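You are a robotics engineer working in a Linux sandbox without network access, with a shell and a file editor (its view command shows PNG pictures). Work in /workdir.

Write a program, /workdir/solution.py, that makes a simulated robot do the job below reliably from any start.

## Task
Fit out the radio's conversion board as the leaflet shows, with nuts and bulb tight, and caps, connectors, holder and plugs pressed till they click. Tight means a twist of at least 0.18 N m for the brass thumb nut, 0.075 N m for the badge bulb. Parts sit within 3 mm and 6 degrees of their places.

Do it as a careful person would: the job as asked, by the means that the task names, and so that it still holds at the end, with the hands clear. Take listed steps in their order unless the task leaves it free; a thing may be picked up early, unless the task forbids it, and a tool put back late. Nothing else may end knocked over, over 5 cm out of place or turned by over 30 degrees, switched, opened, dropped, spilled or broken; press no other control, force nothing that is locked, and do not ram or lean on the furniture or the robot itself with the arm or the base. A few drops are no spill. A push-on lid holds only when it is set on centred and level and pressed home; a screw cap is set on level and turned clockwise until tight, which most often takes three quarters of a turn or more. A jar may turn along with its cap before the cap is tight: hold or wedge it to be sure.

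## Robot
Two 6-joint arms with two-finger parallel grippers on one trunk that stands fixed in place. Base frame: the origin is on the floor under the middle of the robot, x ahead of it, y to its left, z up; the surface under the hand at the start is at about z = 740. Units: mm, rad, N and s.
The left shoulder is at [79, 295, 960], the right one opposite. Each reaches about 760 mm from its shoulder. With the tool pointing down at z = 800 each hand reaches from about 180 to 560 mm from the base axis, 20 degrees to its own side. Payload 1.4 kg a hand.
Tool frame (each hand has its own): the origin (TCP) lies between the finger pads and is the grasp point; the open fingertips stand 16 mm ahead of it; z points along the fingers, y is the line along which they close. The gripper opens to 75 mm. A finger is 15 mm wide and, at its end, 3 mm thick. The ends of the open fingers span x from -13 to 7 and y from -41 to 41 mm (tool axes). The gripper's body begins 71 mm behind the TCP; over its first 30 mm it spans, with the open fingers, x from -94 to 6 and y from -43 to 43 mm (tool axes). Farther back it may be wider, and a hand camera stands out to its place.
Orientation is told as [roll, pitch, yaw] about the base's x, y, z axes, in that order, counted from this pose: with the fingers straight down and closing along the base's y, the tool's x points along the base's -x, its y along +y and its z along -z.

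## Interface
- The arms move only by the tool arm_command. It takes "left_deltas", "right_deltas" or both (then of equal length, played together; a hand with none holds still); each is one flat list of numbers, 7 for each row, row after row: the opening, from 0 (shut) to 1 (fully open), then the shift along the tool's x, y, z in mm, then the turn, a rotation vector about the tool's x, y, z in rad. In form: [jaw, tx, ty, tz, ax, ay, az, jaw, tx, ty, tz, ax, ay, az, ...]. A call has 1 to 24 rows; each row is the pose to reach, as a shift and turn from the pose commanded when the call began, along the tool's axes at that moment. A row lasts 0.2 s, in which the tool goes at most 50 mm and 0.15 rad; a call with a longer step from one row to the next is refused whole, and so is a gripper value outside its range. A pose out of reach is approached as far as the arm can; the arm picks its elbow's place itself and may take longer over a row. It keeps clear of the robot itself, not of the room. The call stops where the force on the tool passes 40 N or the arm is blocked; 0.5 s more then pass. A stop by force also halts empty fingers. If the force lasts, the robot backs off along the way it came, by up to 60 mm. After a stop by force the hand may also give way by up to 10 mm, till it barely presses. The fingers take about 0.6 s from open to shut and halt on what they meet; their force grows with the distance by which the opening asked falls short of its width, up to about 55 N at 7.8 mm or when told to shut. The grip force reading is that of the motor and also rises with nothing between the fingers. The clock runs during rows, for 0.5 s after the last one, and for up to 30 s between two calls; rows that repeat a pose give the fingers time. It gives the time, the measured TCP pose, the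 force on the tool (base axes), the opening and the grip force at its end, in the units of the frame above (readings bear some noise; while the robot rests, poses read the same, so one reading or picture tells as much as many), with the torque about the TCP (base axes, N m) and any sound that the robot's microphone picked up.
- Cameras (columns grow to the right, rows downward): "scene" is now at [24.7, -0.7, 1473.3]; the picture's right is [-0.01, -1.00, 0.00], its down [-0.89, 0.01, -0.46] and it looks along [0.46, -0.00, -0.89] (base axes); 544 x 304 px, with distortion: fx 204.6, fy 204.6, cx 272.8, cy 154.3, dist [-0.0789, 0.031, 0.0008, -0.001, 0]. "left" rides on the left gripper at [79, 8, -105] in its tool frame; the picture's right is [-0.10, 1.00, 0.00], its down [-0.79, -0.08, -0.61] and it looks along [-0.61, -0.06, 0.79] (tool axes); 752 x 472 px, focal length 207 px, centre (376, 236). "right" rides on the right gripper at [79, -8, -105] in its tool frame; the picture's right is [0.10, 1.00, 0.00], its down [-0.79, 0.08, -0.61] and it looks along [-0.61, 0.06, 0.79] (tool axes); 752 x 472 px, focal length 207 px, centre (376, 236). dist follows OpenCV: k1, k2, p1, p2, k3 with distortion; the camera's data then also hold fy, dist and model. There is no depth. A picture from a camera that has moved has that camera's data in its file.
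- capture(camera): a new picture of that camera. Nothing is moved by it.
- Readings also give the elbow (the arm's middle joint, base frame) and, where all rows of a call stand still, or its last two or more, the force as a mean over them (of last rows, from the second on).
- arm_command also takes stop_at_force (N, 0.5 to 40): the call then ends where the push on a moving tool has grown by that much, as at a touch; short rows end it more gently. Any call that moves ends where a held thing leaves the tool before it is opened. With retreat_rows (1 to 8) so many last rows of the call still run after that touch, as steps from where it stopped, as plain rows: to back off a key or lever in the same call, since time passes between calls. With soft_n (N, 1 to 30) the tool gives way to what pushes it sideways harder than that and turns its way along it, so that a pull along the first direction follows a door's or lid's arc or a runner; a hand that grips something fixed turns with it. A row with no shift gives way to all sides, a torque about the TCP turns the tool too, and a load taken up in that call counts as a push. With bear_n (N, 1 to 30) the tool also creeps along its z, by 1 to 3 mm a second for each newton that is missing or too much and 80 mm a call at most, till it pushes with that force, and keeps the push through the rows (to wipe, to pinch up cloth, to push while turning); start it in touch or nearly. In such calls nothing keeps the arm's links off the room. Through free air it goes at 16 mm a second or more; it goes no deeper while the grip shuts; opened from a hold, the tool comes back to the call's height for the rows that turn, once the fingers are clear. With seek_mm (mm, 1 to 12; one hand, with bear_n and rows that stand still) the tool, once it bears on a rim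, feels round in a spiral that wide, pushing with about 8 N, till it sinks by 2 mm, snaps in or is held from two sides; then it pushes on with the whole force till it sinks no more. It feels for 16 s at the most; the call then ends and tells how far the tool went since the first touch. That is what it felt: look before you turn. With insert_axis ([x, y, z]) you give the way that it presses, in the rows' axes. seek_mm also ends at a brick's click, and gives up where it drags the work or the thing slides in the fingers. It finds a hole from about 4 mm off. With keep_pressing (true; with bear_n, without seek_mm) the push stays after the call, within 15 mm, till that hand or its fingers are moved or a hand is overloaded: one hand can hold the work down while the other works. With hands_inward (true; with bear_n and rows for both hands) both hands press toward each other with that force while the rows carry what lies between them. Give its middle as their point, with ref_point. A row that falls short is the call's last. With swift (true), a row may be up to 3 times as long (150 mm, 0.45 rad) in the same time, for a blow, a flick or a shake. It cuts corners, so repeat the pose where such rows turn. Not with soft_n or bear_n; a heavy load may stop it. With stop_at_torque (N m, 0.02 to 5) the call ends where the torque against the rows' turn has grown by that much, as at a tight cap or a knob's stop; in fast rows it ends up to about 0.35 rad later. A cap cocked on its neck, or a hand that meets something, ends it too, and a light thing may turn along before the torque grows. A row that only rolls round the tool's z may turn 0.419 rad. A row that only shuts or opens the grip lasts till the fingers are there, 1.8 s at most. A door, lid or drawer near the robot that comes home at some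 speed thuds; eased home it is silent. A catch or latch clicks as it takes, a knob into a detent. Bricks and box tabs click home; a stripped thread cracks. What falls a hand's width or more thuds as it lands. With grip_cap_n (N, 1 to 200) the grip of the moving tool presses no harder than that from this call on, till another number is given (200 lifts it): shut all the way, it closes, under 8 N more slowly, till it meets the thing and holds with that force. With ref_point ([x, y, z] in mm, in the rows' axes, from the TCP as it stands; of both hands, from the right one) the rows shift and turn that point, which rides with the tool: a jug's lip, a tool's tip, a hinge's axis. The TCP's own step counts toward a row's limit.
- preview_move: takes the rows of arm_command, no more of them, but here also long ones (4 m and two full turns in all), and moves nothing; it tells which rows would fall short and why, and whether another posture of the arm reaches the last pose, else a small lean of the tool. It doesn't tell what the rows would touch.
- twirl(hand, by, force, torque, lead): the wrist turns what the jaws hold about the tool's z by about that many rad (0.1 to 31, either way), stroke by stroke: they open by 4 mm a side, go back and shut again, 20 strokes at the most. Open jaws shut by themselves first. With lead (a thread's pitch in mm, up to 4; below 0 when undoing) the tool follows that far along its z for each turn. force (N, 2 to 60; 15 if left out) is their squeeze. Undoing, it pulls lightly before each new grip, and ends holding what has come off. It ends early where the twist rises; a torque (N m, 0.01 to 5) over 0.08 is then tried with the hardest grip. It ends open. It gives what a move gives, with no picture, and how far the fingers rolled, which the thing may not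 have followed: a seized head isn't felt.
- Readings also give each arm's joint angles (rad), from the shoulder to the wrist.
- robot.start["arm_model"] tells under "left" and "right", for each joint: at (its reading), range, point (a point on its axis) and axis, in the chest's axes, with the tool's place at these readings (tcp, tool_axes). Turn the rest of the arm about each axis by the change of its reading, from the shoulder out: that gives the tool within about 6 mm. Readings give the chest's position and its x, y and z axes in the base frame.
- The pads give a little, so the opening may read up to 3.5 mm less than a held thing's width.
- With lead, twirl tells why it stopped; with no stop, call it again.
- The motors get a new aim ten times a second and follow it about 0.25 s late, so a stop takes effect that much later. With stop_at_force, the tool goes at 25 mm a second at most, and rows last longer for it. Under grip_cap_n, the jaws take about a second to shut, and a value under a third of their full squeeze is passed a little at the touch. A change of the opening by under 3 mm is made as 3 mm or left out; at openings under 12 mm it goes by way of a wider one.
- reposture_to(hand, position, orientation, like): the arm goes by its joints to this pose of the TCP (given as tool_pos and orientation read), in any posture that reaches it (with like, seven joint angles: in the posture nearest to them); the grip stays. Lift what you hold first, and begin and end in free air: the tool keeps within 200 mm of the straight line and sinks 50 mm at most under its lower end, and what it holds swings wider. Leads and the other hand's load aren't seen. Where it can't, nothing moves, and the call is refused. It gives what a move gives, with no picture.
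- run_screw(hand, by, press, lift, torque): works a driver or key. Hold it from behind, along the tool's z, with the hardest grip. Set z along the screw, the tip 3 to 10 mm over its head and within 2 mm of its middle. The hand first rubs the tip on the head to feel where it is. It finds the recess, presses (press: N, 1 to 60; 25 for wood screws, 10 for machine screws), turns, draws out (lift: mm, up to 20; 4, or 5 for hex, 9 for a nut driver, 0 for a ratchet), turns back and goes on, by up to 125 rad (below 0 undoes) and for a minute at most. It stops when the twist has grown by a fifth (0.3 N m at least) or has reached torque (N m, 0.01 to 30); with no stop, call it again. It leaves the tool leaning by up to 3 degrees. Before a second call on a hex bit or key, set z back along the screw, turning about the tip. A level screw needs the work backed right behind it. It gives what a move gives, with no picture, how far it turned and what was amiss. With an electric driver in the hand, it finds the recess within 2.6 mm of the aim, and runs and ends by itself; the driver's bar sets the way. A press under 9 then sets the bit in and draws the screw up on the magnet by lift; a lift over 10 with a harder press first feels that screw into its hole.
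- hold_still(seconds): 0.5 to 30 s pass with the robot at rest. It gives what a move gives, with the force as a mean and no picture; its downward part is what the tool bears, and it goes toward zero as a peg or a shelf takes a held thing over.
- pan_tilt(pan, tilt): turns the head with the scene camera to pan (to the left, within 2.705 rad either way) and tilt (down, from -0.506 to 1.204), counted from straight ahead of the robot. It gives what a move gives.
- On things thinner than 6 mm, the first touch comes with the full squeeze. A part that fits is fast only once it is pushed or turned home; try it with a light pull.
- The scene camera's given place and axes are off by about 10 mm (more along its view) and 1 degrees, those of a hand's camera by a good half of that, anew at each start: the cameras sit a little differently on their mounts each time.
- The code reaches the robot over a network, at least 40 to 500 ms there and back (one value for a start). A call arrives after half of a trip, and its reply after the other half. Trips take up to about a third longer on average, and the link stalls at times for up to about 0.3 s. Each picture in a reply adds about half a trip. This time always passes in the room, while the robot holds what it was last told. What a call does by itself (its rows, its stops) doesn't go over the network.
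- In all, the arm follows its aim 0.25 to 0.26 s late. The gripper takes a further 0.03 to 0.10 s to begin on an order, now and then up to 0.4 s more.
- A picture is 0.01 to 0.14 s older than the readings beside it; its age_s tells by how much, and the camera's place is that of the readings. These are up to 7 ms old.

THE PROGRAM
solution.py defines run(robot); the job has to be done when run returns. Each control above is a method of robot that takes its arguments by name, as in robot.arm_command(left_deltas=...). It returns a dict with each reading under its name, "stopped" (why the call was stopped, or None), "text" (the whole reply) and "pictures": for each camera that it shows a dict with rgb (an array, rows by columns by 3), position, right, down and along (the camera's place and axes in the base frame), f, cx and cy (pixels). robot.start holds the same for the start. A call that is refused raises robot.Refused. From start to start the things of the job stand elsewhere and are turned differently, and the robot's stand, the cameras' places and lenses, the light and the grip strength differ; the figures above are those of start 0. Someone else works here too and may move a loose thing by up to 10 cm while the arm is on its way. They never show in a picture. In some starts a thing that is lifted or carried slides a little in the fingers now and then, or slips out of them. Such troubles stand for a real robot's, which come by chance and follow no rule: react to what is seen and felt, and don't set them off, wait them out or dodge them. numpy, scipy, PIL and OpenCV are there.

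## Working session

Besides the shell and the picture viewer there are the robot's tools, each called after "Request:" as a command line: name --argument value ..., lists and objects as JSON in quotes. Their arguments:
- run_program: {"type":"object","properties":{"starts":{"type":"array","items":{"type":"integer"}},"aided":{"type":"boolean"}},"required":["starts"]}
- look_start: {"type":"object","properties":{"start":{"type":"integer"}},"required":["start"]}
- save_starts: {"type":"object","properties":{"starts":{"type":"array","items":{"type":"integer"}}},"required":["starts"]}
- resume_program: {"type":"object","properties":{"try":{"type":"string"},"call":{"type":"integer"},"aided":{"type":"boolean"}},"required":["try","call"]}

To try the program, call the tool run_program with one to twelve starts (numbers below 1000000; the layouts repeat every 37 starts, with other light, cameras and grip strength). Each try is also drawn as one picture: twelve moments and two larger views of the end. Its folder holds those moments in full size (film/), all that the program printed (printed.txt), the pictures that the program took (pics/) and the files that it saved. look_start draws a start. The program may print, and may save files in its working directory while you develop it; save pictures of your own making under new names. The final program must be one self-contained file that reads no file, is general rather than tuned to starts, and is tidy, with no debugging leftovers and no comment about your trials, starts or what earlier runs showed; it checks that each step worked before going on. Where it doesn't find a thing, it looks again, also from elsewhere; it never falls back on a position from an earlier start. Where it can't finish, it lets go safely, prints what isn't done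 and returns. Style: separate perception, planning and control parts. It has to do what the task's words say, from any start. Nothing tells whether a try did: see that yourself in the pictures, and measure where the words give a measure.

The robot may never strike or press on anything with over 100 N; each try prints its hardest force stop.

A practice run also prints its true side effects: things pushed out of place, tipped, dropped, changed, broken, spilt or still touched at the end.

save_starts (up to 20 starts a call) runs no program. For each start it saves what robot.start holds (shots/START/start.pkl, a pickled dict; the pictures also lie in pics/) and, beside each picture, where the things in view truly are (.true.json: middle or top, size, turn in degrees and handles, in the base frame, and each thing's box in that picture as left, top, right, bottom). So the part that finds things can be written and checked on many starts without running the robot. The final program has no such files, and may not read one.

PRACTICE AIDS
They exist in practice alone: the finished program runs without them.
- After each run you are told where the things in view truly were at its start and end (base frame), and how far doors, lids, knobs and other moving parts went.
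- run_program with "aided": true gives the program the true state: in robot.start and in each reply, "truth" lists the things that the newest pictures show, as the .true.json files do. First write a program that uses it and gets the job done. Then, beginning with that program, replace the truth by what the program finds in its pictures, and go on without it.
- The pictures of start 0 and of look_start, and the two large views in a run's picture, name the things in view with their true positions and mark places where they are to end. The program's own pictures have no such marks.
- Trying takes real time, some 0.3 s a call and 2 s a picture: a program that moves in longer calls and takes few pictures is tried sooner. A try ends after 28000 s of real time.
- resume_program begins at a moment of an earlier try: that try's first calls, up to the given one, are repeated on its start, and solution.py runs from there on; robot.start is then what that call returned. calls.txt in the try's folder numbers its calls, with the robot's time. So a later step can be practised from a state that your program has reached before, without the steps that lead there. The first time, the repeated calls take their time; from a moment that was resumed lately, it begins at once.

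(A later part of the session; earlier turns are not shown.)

```bash
cd /workdir && cat src/c_belief.py src/d_vision.py
```

```text
# ======================================================================================
# Perception: what is believed
# ======================================================================================

class Belief:
    """The joint uncertainty of arms and things. Each member keeps its own best guess."""

    def __init__(self):
        self.cov, self.members = np.zeros((0, 0)), []

    def admit(self, member, spread):
        n = len(self.cov)
        self.cov = np.pad(self.cov, (0, len(spread)))
        self.cov[n:, n:] = np.diag(np.square(spread))
        self.members.append(member)
        return slice(n, len(self.cov))

    def spread(self, A):
        return A @ self.cov @ A.T

    def update(self, A, H, g, noise):
        """Takes in normal equations H z = g on z = A x + noise, x being the errors."""
        gain = self.cov @ A.T @ inv(np.eye(len(A)) + H @ (self.spread(A) + noise))
        correction = gain @ g
        self.cov = self.cov - gain @ H @ A @ self.cov
        self.cov = (self.cov + self.cov.T) / 2
        for member in self.members:
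            member.nudge(correction[member.slot])

    def replace(self, slot, A, noise):
        """The errors in a slot become A x + noise."""
        rows = A @ self.cov
        own = rows @ A.T + noise
        self.cov[slot], self.cov[:, slot] = rows, rows.T
        self.cov[slot, slot] = own

    def selector(self, slot):
        return np.eye(len(self.cov))[slot]


class Arm:
    """Where a tool and its camera truly are, given what the motors read."""
    OFFSET, BASE, MOUNT, PLAY, LOCAL, JITTER = (slice(0, 6), slice(6, 12), slice(12, 18),
                                                slice(18, 20), slice(20, 26), slice(26, 29))
    BACKLASH = 0.12 * DEG       # of the first joint, to either side
    PASSING = np.r_[np.array([0.1, 0.08, 0.1, 0.15, 0.15, 0.15]) * DEG, 0.45, 0.45, 0.3]
    SPREAD = np.r_[np.array([1.1, 0.8, 0.8, 2.5, 2.0, 3.0]) * DEG, 5, 5, 3, 0.3 * DEG, 0.4 * DEG,
                   0.3 * DEG, [4] * 3, [0.4 * DEG] * 3, [0.08 * DEG] * 2, PASSING]

    def __init__(self, belief, name, start):
        self.belief, self.name, self.side = belief, name, 1 if name == "left" else -1
        self.slot = belief.admit(self, self.SPREAD)
        self.errors = np.zeros(len(self.SPREAD))
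        self.errors[[1, 9, 10, 18, 19]] = np.array([0.7, 0.22 * self.side, -0.6, 0.06, 0.06]) * DEG  # sag
        self.told_mount = inv(self.told_pose(start)) @ camera_pose(start["pictures"][name])
        self.q = solve_joints(self.side, self.told_pose(start))[0]
        self.gap, self.slack = start[name + "_finger_gap"], 0.0

    def told_pose(self, reply):
        R = Rotation.from_euler("xyz", reply[self.name + "_orientation"]).as_matrix()
        return pose(R @ FINGERS_DOWN, reply[self.name + "_tool_pos"])

    def moved_to(self, told):
        """Takes the reading after a move; the errors that belong to one posture fade."""
        q = solve_joints(self.side, told)[0]
        keep = np.r_[[0.97 * np.exp(-norm((q - self.q) * (2, 2, 2, 1, 1, 1)) / 0.8)] * 6, 0, 0, 0]
        passing = slice(self.slot.start + self.LOCAL.start, self.slot.stop)
        self.belief.replace(passing, keep[:, None] * self.belief.selector(passing),
                            np.diag((1 - keep ** 2) * self.PASSING ** 2))
        self.errors[self.LOCAL.start:] *= keep
        self.slack = np.clip(self.slack - (q[0] - self.q[0]), -self.BACKLASH, self.BACKLASH)
        self.q = q

    def nudge(self, by):
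        self.errors += by

    @property
    def base(self):
        return twist(self.errors[self.BASE], shoulder(self.side))

    def _hang(self, q):
        """The side to which the gripper's weight takes up the play of the wrist's joints."""
        tool, points, axes = chain(self.side, q + self.errors[self.OFFSET])
        return np.tanh((np.cross(apply(tool, (-39, 0, -96)) - points[3:5], -UP) * axes[3:5]).sum(1) / 6)

    def _true_joints(self, q):
        slack = np.clip(self.slack - (q[0] - self.q[0]), -self.BACKLASH, self.BACKLASH)
        play = np.r_[slack, 0, 0, self._hang(q) * self.errors[self.PLAY], 0]
        return q + self.errors[self.OFFSET] + self.errors[self.LOCAL] + play

    def pose_at(self, q):
        return shifted(self.base @ chain(self.side, self._true_joints(q))[0], self.errors[self.JITTER])

    @property
    def pose(self):
        return self.pose_at(self.q)

    @property
    def mount(self):
        return self.told_mount @ twist(self.errors[self.MOUNT])

    def reach(self, M):
        """Readings that put the tool at the poses M, and the room left to the joints' ends."""
        q, bend = solve_joints(self.side, inv(self.base) @ M)
        q = q - self.errors[self.OFFSET]
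        room = np.minimum(q - JOINT_LOW, JOINT_HIGH - q).min(-1)
        return q, np.minimum(room, (bend - self.errors[2] - 0.25) / 3)

    def within_reach(self, M):
        """M, or the pose next to it on the same level that the arm can take."""
        inward = unit((shoulder(self.side) - M[:3, 3]) * (1, 1, 0))
        poses = shifted(M, np.outer((0, 10, 20, 35, 50, 70, -15, -30, -60), inward))
        return poses[np.minimum(self.reach(poses)[1], 0.01).argmax()]

    def joints_for(self, M):
        q = self.reach(M)[0]
        return q - (self._true_joints(q) - q - self.errors[self.OFFSET])

    def jacobian(self, camera=False):
        """The world twist of the tool, or of its camera, for each error of the belief."""
        _, points, axes = chain(self.side, self._true_joints(self.q))
        joints = adjoint(self.base) @ np.c_[np.cross(points, axes), axes].T
        mount = adjoint(self.pose @ self.mount) * camera
        own = np.c_[joints, adjoint(pose(p=shoulder(self.side))), mount,
                    joints[:, 3:5] * self._hang(self.q), joints, np.eye(6, 3)]
        return own @ self.belief.selector(self.slot)


class Thing:
    """A thing that lies in the room (no parent), rides on another thing or is held by an arm."""

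    def __init__(self, belief, kind):
        self.belief, self.kind = belief, kind
        self.slot = belief.admit(self, np.ones(6))
        self.parent, self.local, self.known = None, np.eye(4), False
        self.grain = np.inf     # the size of a pixel in the picture in which it was recognised

    def nudge(self, by):
        self.local = self.local @ twist(by)

    @property
    def pose(self):
        return self.parent.pose @ self.local if self.parent else self.local

    @property
    def middle(self):
        return apply(self.pose, self.kind.middle)

    @property
    def body(self):
        return self.kind.solids, self.pose

    @property
    def loose(self):
        return self.known and self.parent is None and self.kind in LOOSE_KINDS

    @property
    def held(self):
        return isinstance(self.parent, Arm)

    def rides_on(self, other):
        return self.parent is other or isinstance(self.parent, Thing) and self.parent.rides_on(other)

    def jacobian(self):
        own = adjoint(self.pose) @ self.belief.selector(self.slot)
        return own + self.parent.jacobian() if self.parent else own

    def doubt(self, against, point):
        """The covariance of a point that rides on the thing, as seen from another thing."""
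        return self.belief.spread((adjoint(pose(p=-point)) @ (self.jacobian() - against.jacobian()))[:3])

    def _own_noise(self, spread, axes):
        A = adjoint(pose(self.pose[:3, :3].T @ axes, self.kind.middle))
        return A @ np.diag(np.square(spread)) @ A.T

    def put(self, M, spread, parent=None):
        """Starts afresh at M; spread is about the middle, in the room's axes."""
        self.parent, self.known = parent, True
        self.local = inv(parent.pose) @ M if parent else M
        self.belief.replace(self.slot, 0 * self.belief.selector(self.slot),
                            self._own_noise(spread, np.eye(3)))

    def forget(self):
        self.hand_to(None)
        self.known = False

    def loosen(self, spread, axes=np.eye(3)):
        self.belief.cov[self.slot, self.slot] += self._own_noise(spread, axes)

    def hand_to(self, parent):
        """Changes the parent and keeps all that is known about the pose."""
        M, A = self.pose, self.jacobian() - (parent.jacobian() if parent else 0)
        self.belief.replace(self.slot, adjoint(inv(M)) @ A, 0)
        self.parent, self.local = parent, inv(parent.pose) @ M if parent else M

    def constrain(self, M, spread, axes=np.eye(3), against=None):
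        """Takes it as measured that the thing is at M, which rides on `against`."""
        frame = pose(axes, self.middle)
        A = adjoint(inv(frame)) @ (self.jacobian() - (against.jacobian() if against else 0))
        H = np.diag(1 / np.square(spread))
        self.belief.update(A, H, H @ untwist(inv(frame) @ M @ inv(self.pose) @ frame), 0)


def camera_pose(picture):
    u, _, v = np.linalg.svd(np.array([picture["right"], picture["down"], picture["along"]]).T)
    return pose(u @ v, picture["position"])


# ======================================================================================
# Perception: reading pictures
# ======================================================================================

def log_colour(rgb):
    return np.log(np.asarray(rgb, "f4") + 20)


class View:
    """A picture, white-balanced on the mat, and the pose of its camera."""

    def __init__(self, picture, camera):
        self.camera, self.dist = camera, picture.get("dist")
        self.f = np.array([picture["f"], picture.get("fy", picture["f"])])
        self.centre = np.array([picture["cx"], picture["cy"]])
        rgb = picture["rgb"].astype("f4")
        self.size = np.array(rgb.shape[1::-1])
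        r, g, b = (coarse := rgb[::4, ::4].reshape(-1, 3)).T
        teal = coarse[(g > 1.15 * r) & (b > 1.15 * r) & (abs(b - g) < 0.25 * g) & (g > 45)]
        if len(teal) > 200:
            rgb *= MAT / np.median(teal, axis=0)
        self.log = log_colour(rgb)

    @property
    def eye(self):
        return self.camera[:3, 3]

    def project(self, points):
        p = (points - self.eye) @ self.camera[:3, :3]
        xy = p[..., :2] / np.maximum(p[..., 2:], 1e-3)
        if self.dist is not None:
            r2 = np.minimum((xy ** 2).sum(-1, keepdims=True), 4)
            xy = xy * (1 + self.dist[0] * r2 + self.dist[1] * r2 ** 2)
        return self.centre + self.f * xy

    def rays(self, uv):
        xy = (uv - self.centre) / self.f
        return unit(np.concatenate([xy, np.ones_like(xy[..., :1])], -1) @ self.camera[:3, :3].T)

    def on_level(self, uv, z):
        rays = self.rays(uv)
        return self.eye + rays * (z - self.eye[2]) / np.minimum(rays[..., 2:], -1e-3)

    def shows(self, uv, margin=4):
        return ((uv > margin) & (uv < self.size - margin)).all(-1)

    def sample(self, uv):
        u, v = np.moveaxis(uv - 0.5, -1, 0).astype("f4")
        return cv2.remap(self.log, u, v, cv2.INTER_LINEAR, borderMode=cv2.BORDER_REPLICATE)

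    def pixel_size(self, point):
        return max((point - self.eye) @ self.camera[:3, 2], 20) / self.f[0]


def cast(eye, rays, bodies):
    """Range, colour and index of the body (-1 for the mat) that each ray meets first."""
    depth = np.full(len(rays), np.inf)
    colour, which = np.tile(np.array(MAT, float), (len(rays), 1)), np.full(len(rays), -1)
    for index, (solids, M) in enumerate(bodies):
        origin, local = (eye - M[:3, 3]) @ M[:3, :3], rays @ M[:3, :3]
        middles = np.array([s.middle for s in solids]) - origin
        outside = (middles ** 2).sum(1) - [s.radius ** 2 for s in solids]
        near = middles @ local.T > np.where(outside > 0, np.sqrt(abs(outside)), -np.inf)[:, None]
        for k in np.flatnonzero(near.any(1)):
            solid, i = solids[k], np.flatnonzero(near[k])
            t, normals = solid.hit(origin, local[i])
            first = t < depth[i]
            i = i[first]
            depth[i], which[i] = t[first], index
            colour[i] = solid.looks(rays[i], normals[first] @ M[:3, :3].T)
    return depth, colour, which


class Edges:
    """Points on the visible edges of bodies[0], and how well the picture matches the
    expected change of colour across each at shifts of up to `reach` pixels. Shadows upset
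    the colours: a change of the right shape but another colour counts by `leniency`."""
    HALF = 7
    TAPER = np.hanning(2 * HALF + 3)[2:-2] ** 0.5

    def __init__(self, view, bodies, reach, leniency=0.0):
        self.view, self.leniency, self.count = view, leniency, 0
        points, along = self._visible_points(bodies)
        if not len(points):
            return
        uv = view.project(points)
        tangent = unit(view.project(points + 0.1 * along) - uv)
        normal = tangent[:, ::-1] * (1, -1)
        rays = view.rays(self._across(uv, normal, self.HALF))
        colours = cast(view.eye, rays.reshape(-1, 3), bodies)[1].reshape(rays.shape)
        expected = np.diff(log_colour(ndimage.gaussian_filter1d(colours, 1.3, 1, mode="nearest")),
                           axis=1) * self.TAPER[:, None]
        plain = norm(expected[:, self.HALF - 2:self.HALF + 1], axis=(1, 2)) > 0.045
        self.points, self.uv, self.normal = points[plain], uv[plain], normal[plain]
        self.count, self.shifts = len(self.uv), np.arange(-int(2 * reach), int(2 * reach) + 1) / 2
        if self.count:
            self._match(expected[plain], tangent[plain])

    def _visible_points(self, bodies):
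        view, (solids, M) = self.view, bodies[0]
        eye = apply(inv(M), view.eye)
        dots = [d for s in solids if s.sharp
                for d in s.outline(eye, 2.8 * view.pixel_size(apply(M, s.middle)))]
        if not dots:
            return [], []
        points = apply(M, np.vstack([d[0] for d in dots]))
        along = np.vstack([d[1] for d in dots]) @ M[:3, :3].T
        sight = points - view.eye
        seen = view.shows(view.project(points))
        seen[seen] = cast(view.eye, unit(sight[seen]), bodies)[0] > norm(sight[seen], axis=1) - 0.7
        return points[seen], along[seen]

    @staticmethod
    def _across(uv, normal, half):
        return uv[:, None] + (np.arange(-half, half)[:, None] + 0.5) / 2 * normal[:, None]

    def _match(self, expected, tangent):
        line = self._across(self.uv, self.normal, self.HALF + len(self.shifts) // 2)
        seen = np.diff(sum(self.view.sample(line + a * tangent[:, None]) for a in (-1, 0, 1)) / 3, axis=1)
        windows = np.lib.stride_tricks.sliding_window_view(seen, 2 * self.HALF - 1, axis=1)
        size = norm(expected, axis=(1, 2))[:, None]
        shape = np.linalg.svd(expected, full_matrices=False)[0][:, :, 0] * self.TAPER
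        self.response = np.maximum(np.einsum("nsck,nkc->ns", windows, expected * self.TAPER[:, None]) / size,
                                   self.leniency * norm(np.einsum("nsck,nk->nsc", windows, shape), axis=2))
        energy = np.einsum("nsck,nsck,k->ns", windows, windows, self.TAPER ** 2)
        self.likeness = self.response / np.sqrt(energy + ((0.25 - 0.15 * self.leniency) * size) ** 2 + 0.03 ** 2)

    def peaks(self, near, width):
        """For each point the best match close to the shift `near`: its shift and quality."""
        r, rows = self.response, np.arange(self.count)
        quality = np.zeros_like(r)
        quality[:, 1:-1] = self.likeness[:, 1:-1] ** 2 * (r[:, 1:-1] >= np.maximum(r[:, :-2], r[:, 2:]))
        k = (quality * np.exp(-0.5 * ((self.shifts - near[:, None]) / width) ** 2)).argmax(1)
        k = k.clip(1, len(self.shifts) - 2)
        a, b, c = (r[rows, k + i] for i in (-1, 0, 1))
        return (self.shifts[k] + 0.25 * np.clip((a - c) / np.minimum(a - 2 * b + c, -1e-6), -1, 1),
                quality[rows, k])

    def best_shift(self):
        """The shifts of all points under the best slide and turn of the whole outline."""
        reach = self.shifts[-1]
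        step = max(reach / 12, 0.75)
        votes = ndimage.gaussian_filter1d(self.likeness ** 3, 1.6 * step, axis=1)
        line = np.arange(-reach, reach + 0.1, step)
        slides = np.stack(np.meshgrid(line, line), -1).reshape(-1, 2) @ self.normal.T
        arm = self.uv - self.uv.mean(0)
        turn = arm[:, 0] * self.normal[:, 1] - arm[:, 1] * self.normal[:, 0]
        trials = np.vstack([slides + turn * a * min(2 * step / (abs(turn).max() + 1), 0.1)
                            for a in (0, -1, 1, -2, 2, -3, 3)])
        k = np.clip(np.round(2 * (trials + reach)).astype(int), 0, len(self.shifts) - 1)
        return trials[votes[np.arange(self.count), k].sum(1).argmax()]

    def share(self, good):
        """The share of good points, with extra weight on the direction that has the fewest."""
        weights = (self.normal @ rot("z", np.arange(12) * 15 * DEG)[:, :2, 0].T) ** 2 + 1e-3
        return (good.mean() + (good @ weights / weights.sum(0)).min()) / 2

    def jacobian(self, centre):
        """Shift of each point in pixels for a twist of the body about `centre`."""
        R = self.view.camera[:3, :3]
        p = (self.points - self.view.eye) @ R
        pull = np.c_[self.normal, -(self.normal * p[:, :2]).sum(1) / p[:, 2]] * self.view.f[0] / p[:, 2:]
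        return np.c_[pull @ R.T, np.cross(self.points - centre, pull @ R.T)]


@dataclass
class Fit:
    """The outcome of fitting a model to a picture, as a twist from where it was expected."""
    move: np.ndarray
    H: np.ndarray
    g: np.ndarray
    count: int
    share: float        # of the edge points that were found
    surprise: float     # the squared size of the move, in spreads


def search_reach(view, centre, size, spread):
    """How many pixels the edges of a body of that size may lie from where they are expected."""
    doubt = np.sqrt(np.trace(spread[:3, :3]) / 2 + np.trace(spread[3:, 3:]) * size ** 2 / 4)
    return max(2.5 * doubt / view.pixel_size(centre), 2.5)


def fit_model(view, moving, fixed, centre, spread, reach, move=np.zeros(6), leniency=0.0):
    """Fits moving[0] under the prior `spread` of its twist; the other bodies only hide it."""
    prior = inv(spread)
    for rounds_left in range(6, -1, -1):
        step = twist(move, centre)
        edges = Edges(view, [(s, step @ M) for s, M in moving] + fixed, reach, leniency)
        if edges.count < 8:
            return None
        J, before = edges.jacobian(apply(step, centre)), move
        shift = edges.best_shift() if reach > 4.5 else np.zeros(edges.count)
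        for width in np.geomspace(reach / 2.2, max(reach / 12, 0.5), 8):
            found, quality = edges.peaks(shift, 1.5 * width)
            weight = quality / (1 + ((found - shift) / width) ** 2) ** 2 / 0.5 ** 2
            H, g = J.T @ (J * weight[:, None]), J.T @ (weight * (found + J @ before))
            move = np.linalg.solve(H + prior, g)
            shift = J @ (move - before)
        good = (quality > 0.35) & (abs(found - shift) < 0.9)
        if not rounds_left or reach <= 2.5 and (abs(shift).max() < 0.7 or good.mean() < 0.25):
            return Fit(move, H, g, edges.count, edges.share(good), move @ prior @ move)
        reach = max(reach / 2.5, 2.5)


def picture_noise(view, thing):
    """What a fit cannot tell for flaws of model and picture: a twist about the middle."""
    pixel, sight = view.pixel_size(thing.middle), thing.middle - view.eye
    angle = 0.3 * pixel / thing.kind.radius
    noise = np.diag([(0.15 * pixel) ** 2] * 3 + [angle ** 2] * 3)
    noise[:3, :3] += np.outer(sight, sight) * (angle * (5 if thing.held else 1)) ** 2
    return noise


def plan_view(view, z, cell=4.0):
    """The picture laid out on the level z: log colours and the (x, y) of each cell."""
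    xy = np.stack(np.meshgrid(np.arange(120, 900, cell), np.arange(-520, 560, cell), indexing="ij"), -1)
    uv = view.project(np.dstack([xy, np.full(xy.shape[:2], z)]))
    return view.sample(uv) * view.shows(uv, 0)[..., None], xy


def find_outline(view, z, evidence, template, yaws):
    """The level pose at which template(x, y) agrees best with evidence(red, green, blue)."""
    plan, xy = plan_view(view, z)
    field = np.pad(evidence(*np.moveaxis(plan, -1, 0)).astype("f4"), 60)
    cells = np.stack(np.meshgrid(*[np.arange(-60, 61) * 4.0] * 2, indexing="ij"), -1)
    best = -np.inf, None
    for R in rot("z", yaws):
        pattern = template(*np.moveaxis(cells @ R[:2, :2], -1, 0)).astype("f4")
        score = cv2.matchTemplate(field, pattern / abs(pattern).sum(), cv2.TM_CCORR)
        at = np.unravel_index(score.argmax(), score.shape)
        if score[at] > best[0]:
            best = score[at], pose(R, (*xy[at], TABLE))
    return best


def find_board(view):
    """The board by its brown face on the mat, turned so that the white seat is in its place."""
    def brown(r, g, b):
        return 1.0 * ((r - g > 0.12) & (r - g < 0.5) & (g - b > 0.25)) - (g - r > 0.08)

    def face(x, y):
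        beyond = np.maximum(abs(x) - 130, abs(y) - 95)
        return 1.0 * (beyond < 0) - 2.0 * ((beyond > 0) & (beyond < 20))

    score, M = find_outline(view, TABLE + BOARD_TOP, brown, face, np.arange(0, 180, 3) * DEG)
    around = np.mgrid[-20:21:4, -20:21:4, 27:28].reshape(3, -1).T + (*SEAT_AT, 0)
    ways = [M, M @ pose(rot("z", np.pi))]
    return score, max(ways, key=lambda W: view.sample(view.project(apply(W, around))[None])[..., 2].mean())


def find_leaflet(view):
    """The leaflet by the pale strip along its foot."""
    def pale(r, g, b):
        return 1.0 * ((r > g - 0.03) & (g - b < 0.25) & (b > log_colour(100))) - (g - r > 0.08)

    def foot(x, y):
        beyond = np.maximum(-x, abs(y) - 215)
        return 1.0 * ((beyond < 0) & (x < 40)) - 1.5 * ((beyond > 0) & (beyond < 20) & (x < 30))

    return find_outline(view, TABLE, pale, foot, np.arange(-16, 17, 2) * DEG)


def mismatch(log, colour):
    """How unlike a colour each pixel is, from 0 to 1; shading counts for little."""
    expected = log_colour(colour)
    d = log - expected
    vivid = np.ptp(expected, axis=-1)
    hue = ((d[..., 0] - d[..., 1]) ** 2 + (d[..., 2] - d[..., 1]) ** 2) / (0.13 + 0.3 * vivid) ** 2
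    light = np.maximum(abs(d.mean(-1) + 0.12) - 0.4, 0) ** 2 / 0.25 ** 2
    return np.minimum(hue + light, 1)


def unlike_mat(log):
    return np.minimum(mismatch(log, MAT), mismatch(log, SHADED_MAT))


def silhouette(view, bodies, grow):
    """The pixels that the bodies cover, and `grow` more all round."""
    mask = np.zeros(view.size[::-1], "u1")
    for solids, M in bodies:
        for solid in solids:
            corners = apply(M, solid.corners)
            ahead = (corners - view.eye) @ view.camera[:3, 2]
            corners += np.outer(np.maximum(8 - ahead, 0), view.camera[:3, 2])
            if solid.bulky and ahead.max() > 8:
                outline = cv2.convexHull((8 * view.project(corners) - 4).astype("i4"))
                cv2.fillConvexPoly(mask, outline, 1, shift=3)
    return cv2.dilate(mask, np.ones((2 * grow + 1,) * 2, "u1")) > 0


def blobs(mask):
    """The pixel centres of each patch of a mask."""
    mask = cv2.morphologyEx(mask.astype("u1"), cv2.MORPH_CLOSE, np.ones((3, 3), "u1"))
    labels, _ = ndimage.label(ndimage.binary_opening(mask, np.ones((2, 2))), np.ones((3, 3)))
    for n, (rows, columns) in enumerate(ndimage.find_objects(labels), 1):
        v, u = np.nonzero(labels[rows, columns] == n)
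        if len(u) >= 12:
            yield np.c_[u + columns.start, v + rows.start] + 0.5


def guess_poses(view, kind, blob, hidden, floor):
    """Resting poses whose silhouettes overlap the blob, as (overlap, pose), the best first."""
    centre = blob.mean(0)
    spot = view.on_level(centre, floor + min(kind.high - kind.low) / 2)
    spread = view.project(spot + kind.radius * np.vstack([np.eye(3), -np.eye(3)])) - centre
    half = 1.15 * norm(spread, axis=0) / np.sqrt(2) + 1
    cell = np.maximum(half / 15, 0.7)
    uv = centre + np.mgrid[-15:16, -15:16].reshape(2, -1).T * cell
    rays, area = view.rays(uv), len(blob) / cell.prod()
    field = np.zeros(hidden.shape, "f4")
    field[blob[:, 1].astype(int), blob[:, 0].astype(int)] = 1
    shape = [s for s in kind.solids if s.bulky and s.sharp]
    guesses = []
    for rank, rest in enumerate(kind.rests):
        turns = kind.turns if abs(rest[2, 2]) > 0.5 else 1
        for n, yaw in enumerate(np.arange(0, 360 / turns, 15) if turns else [0]):
            R = rot("z", yaw * DEG) @ rest
            M = kind.resting(R, spot[:2], floor)
            covered = uv[cast(view.eye, rays, [(shape, M)])[2] == 0]
            if n == 0 and not 0.25 < area / (len(covered) + 1) < 3:
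                break
            z = apply(M, kind.middle)[2]
            slide = view.on_level(centre, z) - view.on_level(covered.mean(0), z)
            u, v = np.clip(covered + centre - covered.mean(0), 0, view.size - 1).astype(int).T
            common = field[v, u].sum()
            overlap = common / (area + len(covered) - 0.7 * hidden[v, u].sum() - common)
            guesses.append((overlap - 0.06 * (rank > 0), shifted(M, slide)))
    return sorted(guesses, key=lambda guess: -guess[0])


def shading_error(view, thing_body, others, points):
    """What is left between picture and model around the points, once the brightness of the
    body and of its ground are matched."""
    uv = view.project(points)
    low, high = uv.min(0) - 2, uv.max(0) + 2
    cell = max((high - low).max() / 70, 0.5)
    grid = np.dstack(np.meshgrid(*[np.arange(a, b, cell) for a, b in zip(low, high)]))
    _, colour, which = cast(view.eye, view.rays(grid).reshape(-1, 3), [thing_body] + others)
    blur = (0.7 / cell, 0.7 / cell, 0)
    inside = ndimage.gaussian_filter((which == 0).reshape(grid.shape[:2] + (1,)).astype("f4"), blur)
    left = view.sample(grid) - log_colour(ndimage.gaussian_filter(colour.reshape(grid.shape[:2] + (3,)), blur))
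    ramp = (grid - grid.mean((0, 1))) / (high - low)
    terms = np.dstack([inside, 1 - inside, ramp * (1 - inside)]).reshape(-1, 4)
    left = left.reshape(-1, 3)
    left = left - terms @ np.linalg.lstsq(terms, left, rcond=None)[0]
    return np.minimum(((left - 0.6 * left.mean(1, keepdims=True)) ** 2).sum(1), 0.1).mean()
```

```bash
cd /workdir && cat src/e_scene.py
```

```text
class Scene:
    """Everything that is known about the bench, kept up to date from the hand cameras."""
    CELL = 5.0
    CELLS = np.stack(np.meshgrid(np.arange(130, 850, CELL), np.arange(-720, 720, CELL), indexing="ij"), -1)
    AT_REST = np.array([20, 20, 0.2, 0.6 * DEG, 0.6 * DEG, 20 * DEG])

    def __init__(self, start):
        self.belief = Belief()
        self.arms = {name: Arm(self.belief, name, start) for name in ("left", "right")}
        self.board, self.leaflet = Thing(self.belief, BOARD), Thing(self.belief, LEAFLET)
        self.parts, self.board_missed = [], False
        self.mat = np.zeros(self.CELLS.shape[:2], bool)

    @property
    def things(self):
        return [t for t in (self.board, self.leaflet, *self.parts) if t.known]

    @property
    def cord_end(self):
        """Where the cord leaves the power supply once that is in its tray."""
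        return apply(self.board.pose, (TRAY_AT[0] - 65, TRAY_AT[1], BOARD_TOP + 17))

    def loose(self, kind):
        return [t for t in self.parts if t.kind is kind and t.loose]

    def missing(self):
        return [k for k in LOOSE_KINDS if sum(t.kind is k for t in self.things) < k.count]

    def spare(self, kind):
        """A thing of that kind that stands for nothing yet."""
        thing = next((t for t in self.parts if t.kind is kind and not t.known), None)
        if thing is None:
            thing = Thing(self.belief, kind)
            self.parts.append(thing)
        return thing

    def overview(self, picture):
        """Places board and leaflet roughly from the head camera; tells whether both were seen."""
        view = View(picture, camera_pose(picture))
        (board_score, board), (leaflet_score, leaflet) = find_board(view), find_leaflet(view)
        if board_score > 0.5 and leaflet_score > 0.35:
            self.board.put(self._as_before(board), [15, 15, 0.05, 1e-4, 1e-4, 2.5 * DEG])
            self.leaflet.put(leaflet, [7, 12, 0.05, 1e-4, 1e-4, 2 * DEG], self.board)
            self.leaflet.hand_to(None)
        return board_score > 0.5 and leaflet_score > 0.35

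    def _as_before(self, M):
        """Of the two ways round of the board's outline, the one in which the board was known."""
        turned = self.board.known and M[:3, 0] @ self.board.pose[:3, 0] < 0
        return M @ pose(rot("z", np.pi * turned))

    def view_from(self, arm, picture):
        arm.q = solve_joints(arm.side, camera_pose(picture) @ inv(arm.told_mount))[0]
        view = View(picture, arm.pose @ arm.mount)
        view.arm = arm
        return view

    def bodies_around(self, view, but=()):
        """The grippers and all things in the picture, bar some."""
        bodies = [b for arm in self.arms.values() if arm not in but
                  for b in gripper_bodies(arm.pose, arm.gap)]
        return bodies + [t.body for t in self.things if t not in but and self.in_view(view, t)]

    @staticmethod
    def in_view(view, thing):
        middle = thing.middle
        return view.shows(view.project(middle), -thing.kind.radius / view.pixel_size(middle))

    def floor_under(self, point):
        x, y, _ = apply(inv(self.board.pose), point)
        return TABLE + BOARD_TOP * (abs(x) < BOARD.high[0] and abs(y) < BOARD.high[1])

    # ---- following what is known

    def measure(self, view, thing, slack=np.zeros(6), axes=np.eye(3), start=None, reach=16):
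        """Fits a thing that may have moved by `slack` to the picture. Gives the fit and a
        function that adopts it, or None where too little of the thing shows."""
        if not self.in_view(view, thing):
            return None, None
        middle, noise, both = thing.middle, picture_noise(view, thing), np.kron(np.eye(2), axes)
        A = adjoint(pose(p=-middle)) @ (thing.jacobian() - view.arm.jacobian(camera=True))
        spread = self.belief.spread(A) + noise + both @ np.diag(np.square(slack)) @ both.T
        family = [thing] + [t for t in self.things if t.rides_on(thing)]
        others = self.bodies_around(view, family + [view.arm] * (thing.kind is OPEN_FINGERS))
        reach = min(search_reach(view, middle, thing.kind.radius, spread), reach)
        move = np.zeros(6) if start is None else untwist(start @ inv(thing.pose), middle)
        fit = fit_model(view, [t.body for t in family], others, middle, spread, reach, move, 0.8)

        def adopt():
            thing.loosen(slack, axes)
            self.belief.update(A, fit.H, fit.g, noise)
            view.camera = view.arm.pose @ view.arm.mount
            return True

        return (fit, adopt) if fit and fit.count >= min(0.5 * thing.kind.radius + 6, 100) else (None, None)

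    def track(self, view, thing, slack=0.0, share=0.5, surprise=50, **search):
        """True if the thing is about where it was believed, False if not, None if unseen."""
        turn = min(slack / thing.kind.radius, 15 * DEG)
        fit, adopt = self.measure(view, thing, [slack, slack, 0, 0, 0, turn], **search)
        return fit and bool(fit.share > share and fit.surprise < surprise) and adopt()

    def track_board(self, view):
        """Follows the board, and searches the whole picture where it is not found."""
        found = self.track(view, self.board, 0.15, 0.45, 20)
        if found is not None:
            found = bool(found or self.track(view, self.board, 2.5, 0.48)
                         or self.track(view, self.board, 40, 0.6, start=self._as_before(find_board(view)[1])))
            self.board_missed = not found
        return found

    def track_around(self, view, but):
        """Gets the camera's bearings from the board and the other things near by."""
        self.track_board(view)
        for thing in self.parts:
            if thing.loose and thing is not but and view.pixel_size(thing.middle) < 0.06 * thing.kind.radius + 0.4:
                self.track(view, thing, 0.3, 0.6, 16)

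    def track_held(self, view, thing):
        """Follows a part in the fingers, between which it may have slid down and turned."""
        kept, keep = self.measure(view, thing)
        if kept and kept.share > 0.7 and kept.surprise < 8:
            return keep()
        closing = view.arm.pose[:3, 1]
        level = unit(np.cross(closing, UP))
        slid, follow = self.measure(view, thing, [1.2, 0.05, 4.5, 0.1 * DEG, 5 * DEG, 0.1 * DEG],
                                    np.c_[level, closing, np.cross(level, closing)])
        if slid and slid.share > 0.55 and slid.surprise < 12 and (
                not kept or slid.count > 0.7 * kept.count and slid.share > kept.share + 0.2 * (kept.surprise < 8)):
            return follow()
        return kept and kept.share > 0.45 and kept.surprise < 16 and keep()

    def track_fingers(self, view):
        """The wide open fingers tell how the camera sits on its gripper."""
        fingers = self.spare(OPEN_FINGERS)
        fingers.put(view.arm.pose, np.full(6, 1e-4), view.arm)
        found = self.track(view, fingers, share=0.55)
        fingers.known = False
        return found

    # ---- finding what is not

    def survey(self, view, grain=1.9):
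        """Follows, forgets and finds the loose things that show in pixels finer than `grain`."""
        self.track_board(view)
        self.track(view, self.leaflet, share=0.4)
        doubted = []
        for thing in sorted(self.parts, key=lambda t: -t.kind.radius):
            if thing.loose and view.pixel_size(thing.middle) < grain:
                tracked, pixel = self.track(view, thing, 0.5), view.pixel_size(thing.middle)
                colours = self._colours_at(view, thing)
                if colours is not None and (not tracked or pixel < 0.8 * thing.grain):
                    doubted.append((thing, tracked or colours > 0.4 and pixel > 0.9 * thing.grain))
        for thing, _ in doubted:
            thing.known = False
        strange = unlike_mat(view.log)
        found = self._search(view, strange, grain)
        for thing, plausible in doubted:
            twin = next((f for f in found if overlap(f[:2], (thing.kind, thing.pose))), None)
            if twin is None:
                thing.known = bool(plausible)
            elif twin[0] is thing.kind and (view.pixel_size(thing.middle) < 1.1 * thing.grain or not plausible):
                self._settle(view, thing, twin[1])
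                found = [f for f in found if f is not twin]
            elif plausible and view.pixel_size(thing.middle) > thing.grain:
                thing.known = True
                found = [f for f in found if f is not twin]
        for kind, M in found:
            self._settle(view, self.spare(kind), M)
        self._chart_mat(view, strange)

    def _settle(self, view, thing, M):
        thing.put(M, self.AT_REST)
        thing.grain = view.pixel_size(thing.middle)
        thing.known = bool(self.track(view, thing, reach=5))

    def _colours_at(self, view, thing):
        """The share of the thing's place that shows its colours; None unless in plain sight."""
        own = silhouette(view, [thing.body], 0)
        sight = norm(thing.middle - view.eye)
        nearer = [b for b in self.bodies_around(view, [thing, self.board, self.leaflet])
                  if norm(b[1][:3, 3] - view.eye) < sight + 20]
        seen = own & ~silhouette(view, nearer, 2)
        if seen.sum() < max(0.75 * own.sum(), 25) or not view.shows(view.project(thing.middle), 15):
            return None
        return np.mean(np.min([mismatch(view.log[seen], c) for c in thing.kind.palette], axis=0) < 0.8)

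    def _search(self, view, strange, grain):
        """Kinds and poses that explain the patches of colour which no known thing covers."""
        found, wanted = [], self.missing()
        known = [(t.kind, t.pose) for t in self.parts if t.loose]
        bodies = self.bodies_around(view)
        slab = silhouette(view, [(BOARD.solids[:1], self.board.pose)], 2)
        fittings = [(BOARD.solids[1:], M) if solids is BOARD.solids else (solids, M) for solids, M in bodies]
        hidden = silhouette(view, fittings, 2)
        strange = np.where(slab, np.minimum(strange, mismatch(view.log, MDF)), strange)
        for palette in dict.fromkeys(kind.palette for kind in LOOSE_KINDS):
            unlike = np.min([mismatch(view.log, colour) for colour in palette], axis=0)
            for tolerance in (0.9, 0.25):
                for blob in blobs((unlike < tolerance) & (unlike < strange) & ~hidden):
                    spot = view.on_level(blob.mean(0), TABLE + 10)
                    floor = self.floor_under(view.on_level(blob.mean(0), TABLE + BOARD_TOP + 6))
                    kinds = [k for k in LOOSE_KINDS if k.palette == palette and (floor == TABLE or k in wanted)]
                    plain = view.pixel_size(spot) < grain and self._on_bench(spot) and view.shows(blob, 2).all()
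                    match = plain and recognise(view, kinds, blob, hidden, floor, bodies)
                    if match and not any(overlap(match, other) for other in found + known):
                        found.append(match)
                        bodies.append((match[0].solids, match[1]))
                        hidden = hidden | silhouette(view, bodies[-1:], 2)
        return found

    def _on_bench(self, spot):
        x, y = spot[:2] - self.board.pose[:2, 3]
        return -290 < x < 250 and -545 < y < 480

    def _chart_mat(self, view, strange):
        points = np.dstack([self.CELLS, np.full(self.mat.shape, TABLE)])
        uv = view.project(points)
        seen = view.shows(uv) & (norm(points - view.eye, axis=-1) < 2 * (view.eye[2] - TABLE))
        u, v = uv[seen].astype(int).T
        bare = cv2.dilate(strange, np.ones((3, 3), "u1"))[v, u] < 0.95
        self.mat[seen] = np.where(silhouette(view, self.bodies_around(view), 4)[v, u], self.mat[seen], bare)


def recognise(view, kinds, blob, hidden, floor, others):
    """Tries the ways in which the kinds could make this blob; gives the best kind and pose."""
    tried, matches = [], []

    def attempt(kind, M, share):
        if any(k is kind and angle_between(kind, M, N) < 35 * DEG for k, N in tried):
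            return
        tried.append((kind, M))
        middle, slack = apply(M, kind.middle), 2.5 + 0.06 * kind.radius
        spread = np.diag(np.square([slack, slack, 1, 1 * DEG, 1 * DEG, 12 * DEG]))
        fit = fit_model(view, [(kind.solids, M)], others, middle, spread,
                        min(search_reach(view, middle, kind.radius, spread), 12))
        if fit and fit.count >= 14 and fit.share > share:
            matches.append((kind, twist(fit.move, middle) @ M))

    def best():
        points = np.vstack([apply(M, kind.corners) for kind, M in matches])
        return min(matches, key=lambda m: shading_error(view, (m[0].solids, m[1]), others, points))

    guesses = [(score, kind, M) for kind in kinds for score, M in guess_poses(view, kind, blob, hidden, floor)]
    guesses.sort(key=lambda guess: -guess[0])
    for score, kind, M in guesses:
        if score > max(0.45, guesses[0][0] - 0.17) and len(tried) < 8:
            attempt(kind, M, 0.48)
    if not matches:
        return None
    kind, M = best()
    tried, matches = [(kind, M)], [(kind, M)]
    for turn in (np.pi, np.pi / 2, -np.pi / 2)[:3 if kind.radius < 16 else 1]:
        attempt(kind, twist(np.r_[0, 0, 0, turn * UP], apply(M, kind.middle)) @ M, 0.36)
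    M = best()[1]
    rest = settled(kind, M, floor)
    seen, middle = apply(M, kind.middle), apply(rest, kind.middle)
    return kind, shifted(rest, view.on_level(view.project(seen), middle[2]) - middle)


def overlap(a, b):
    """Whether two things, each a kind and a pose, lie in the same place."""
    def inside(kind, M, other, N):
        point = apply(inv(N) @ M, kind.middle)
        return ((point > other.low - 3) & (point < other.high + 3)).all()
    return inside(*a, *b) or inside(*b, *a)


def angle_between(kind, M, N):
    """The least turn that makes a thing at M look as it would at N."""
    R = M[:3, :3].T @ N[:3, :3]
    if not kind.turns:
        return np.arccos(np.clip(R[2, 2], -1, 1))
    same = rot("z", np.arange(kind.turns) * 2 * np.pi / kind.turns)
    return Rotation.from_matrix(R @ same).magnitude().min()


def settled(kind, M, floor=TABLE):
    """The resting pose next to M."""
    up = M[2, :3]
    if not kind.turns and abs(up[2]) < 0.7:
        R = rot("z", np.arctan2(M[1, 2], M[0, 2])) @ ON_SIDE
    else:
        k = abs(up).argmax()
        R = Rotation.align_vectors(UP, M[:3, k] * np.sign(up[k]))[0].as_matrix() @ M[:3, :3]
    return kind.resting(R, apply(M, kind.middle)[:2], floor)
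```

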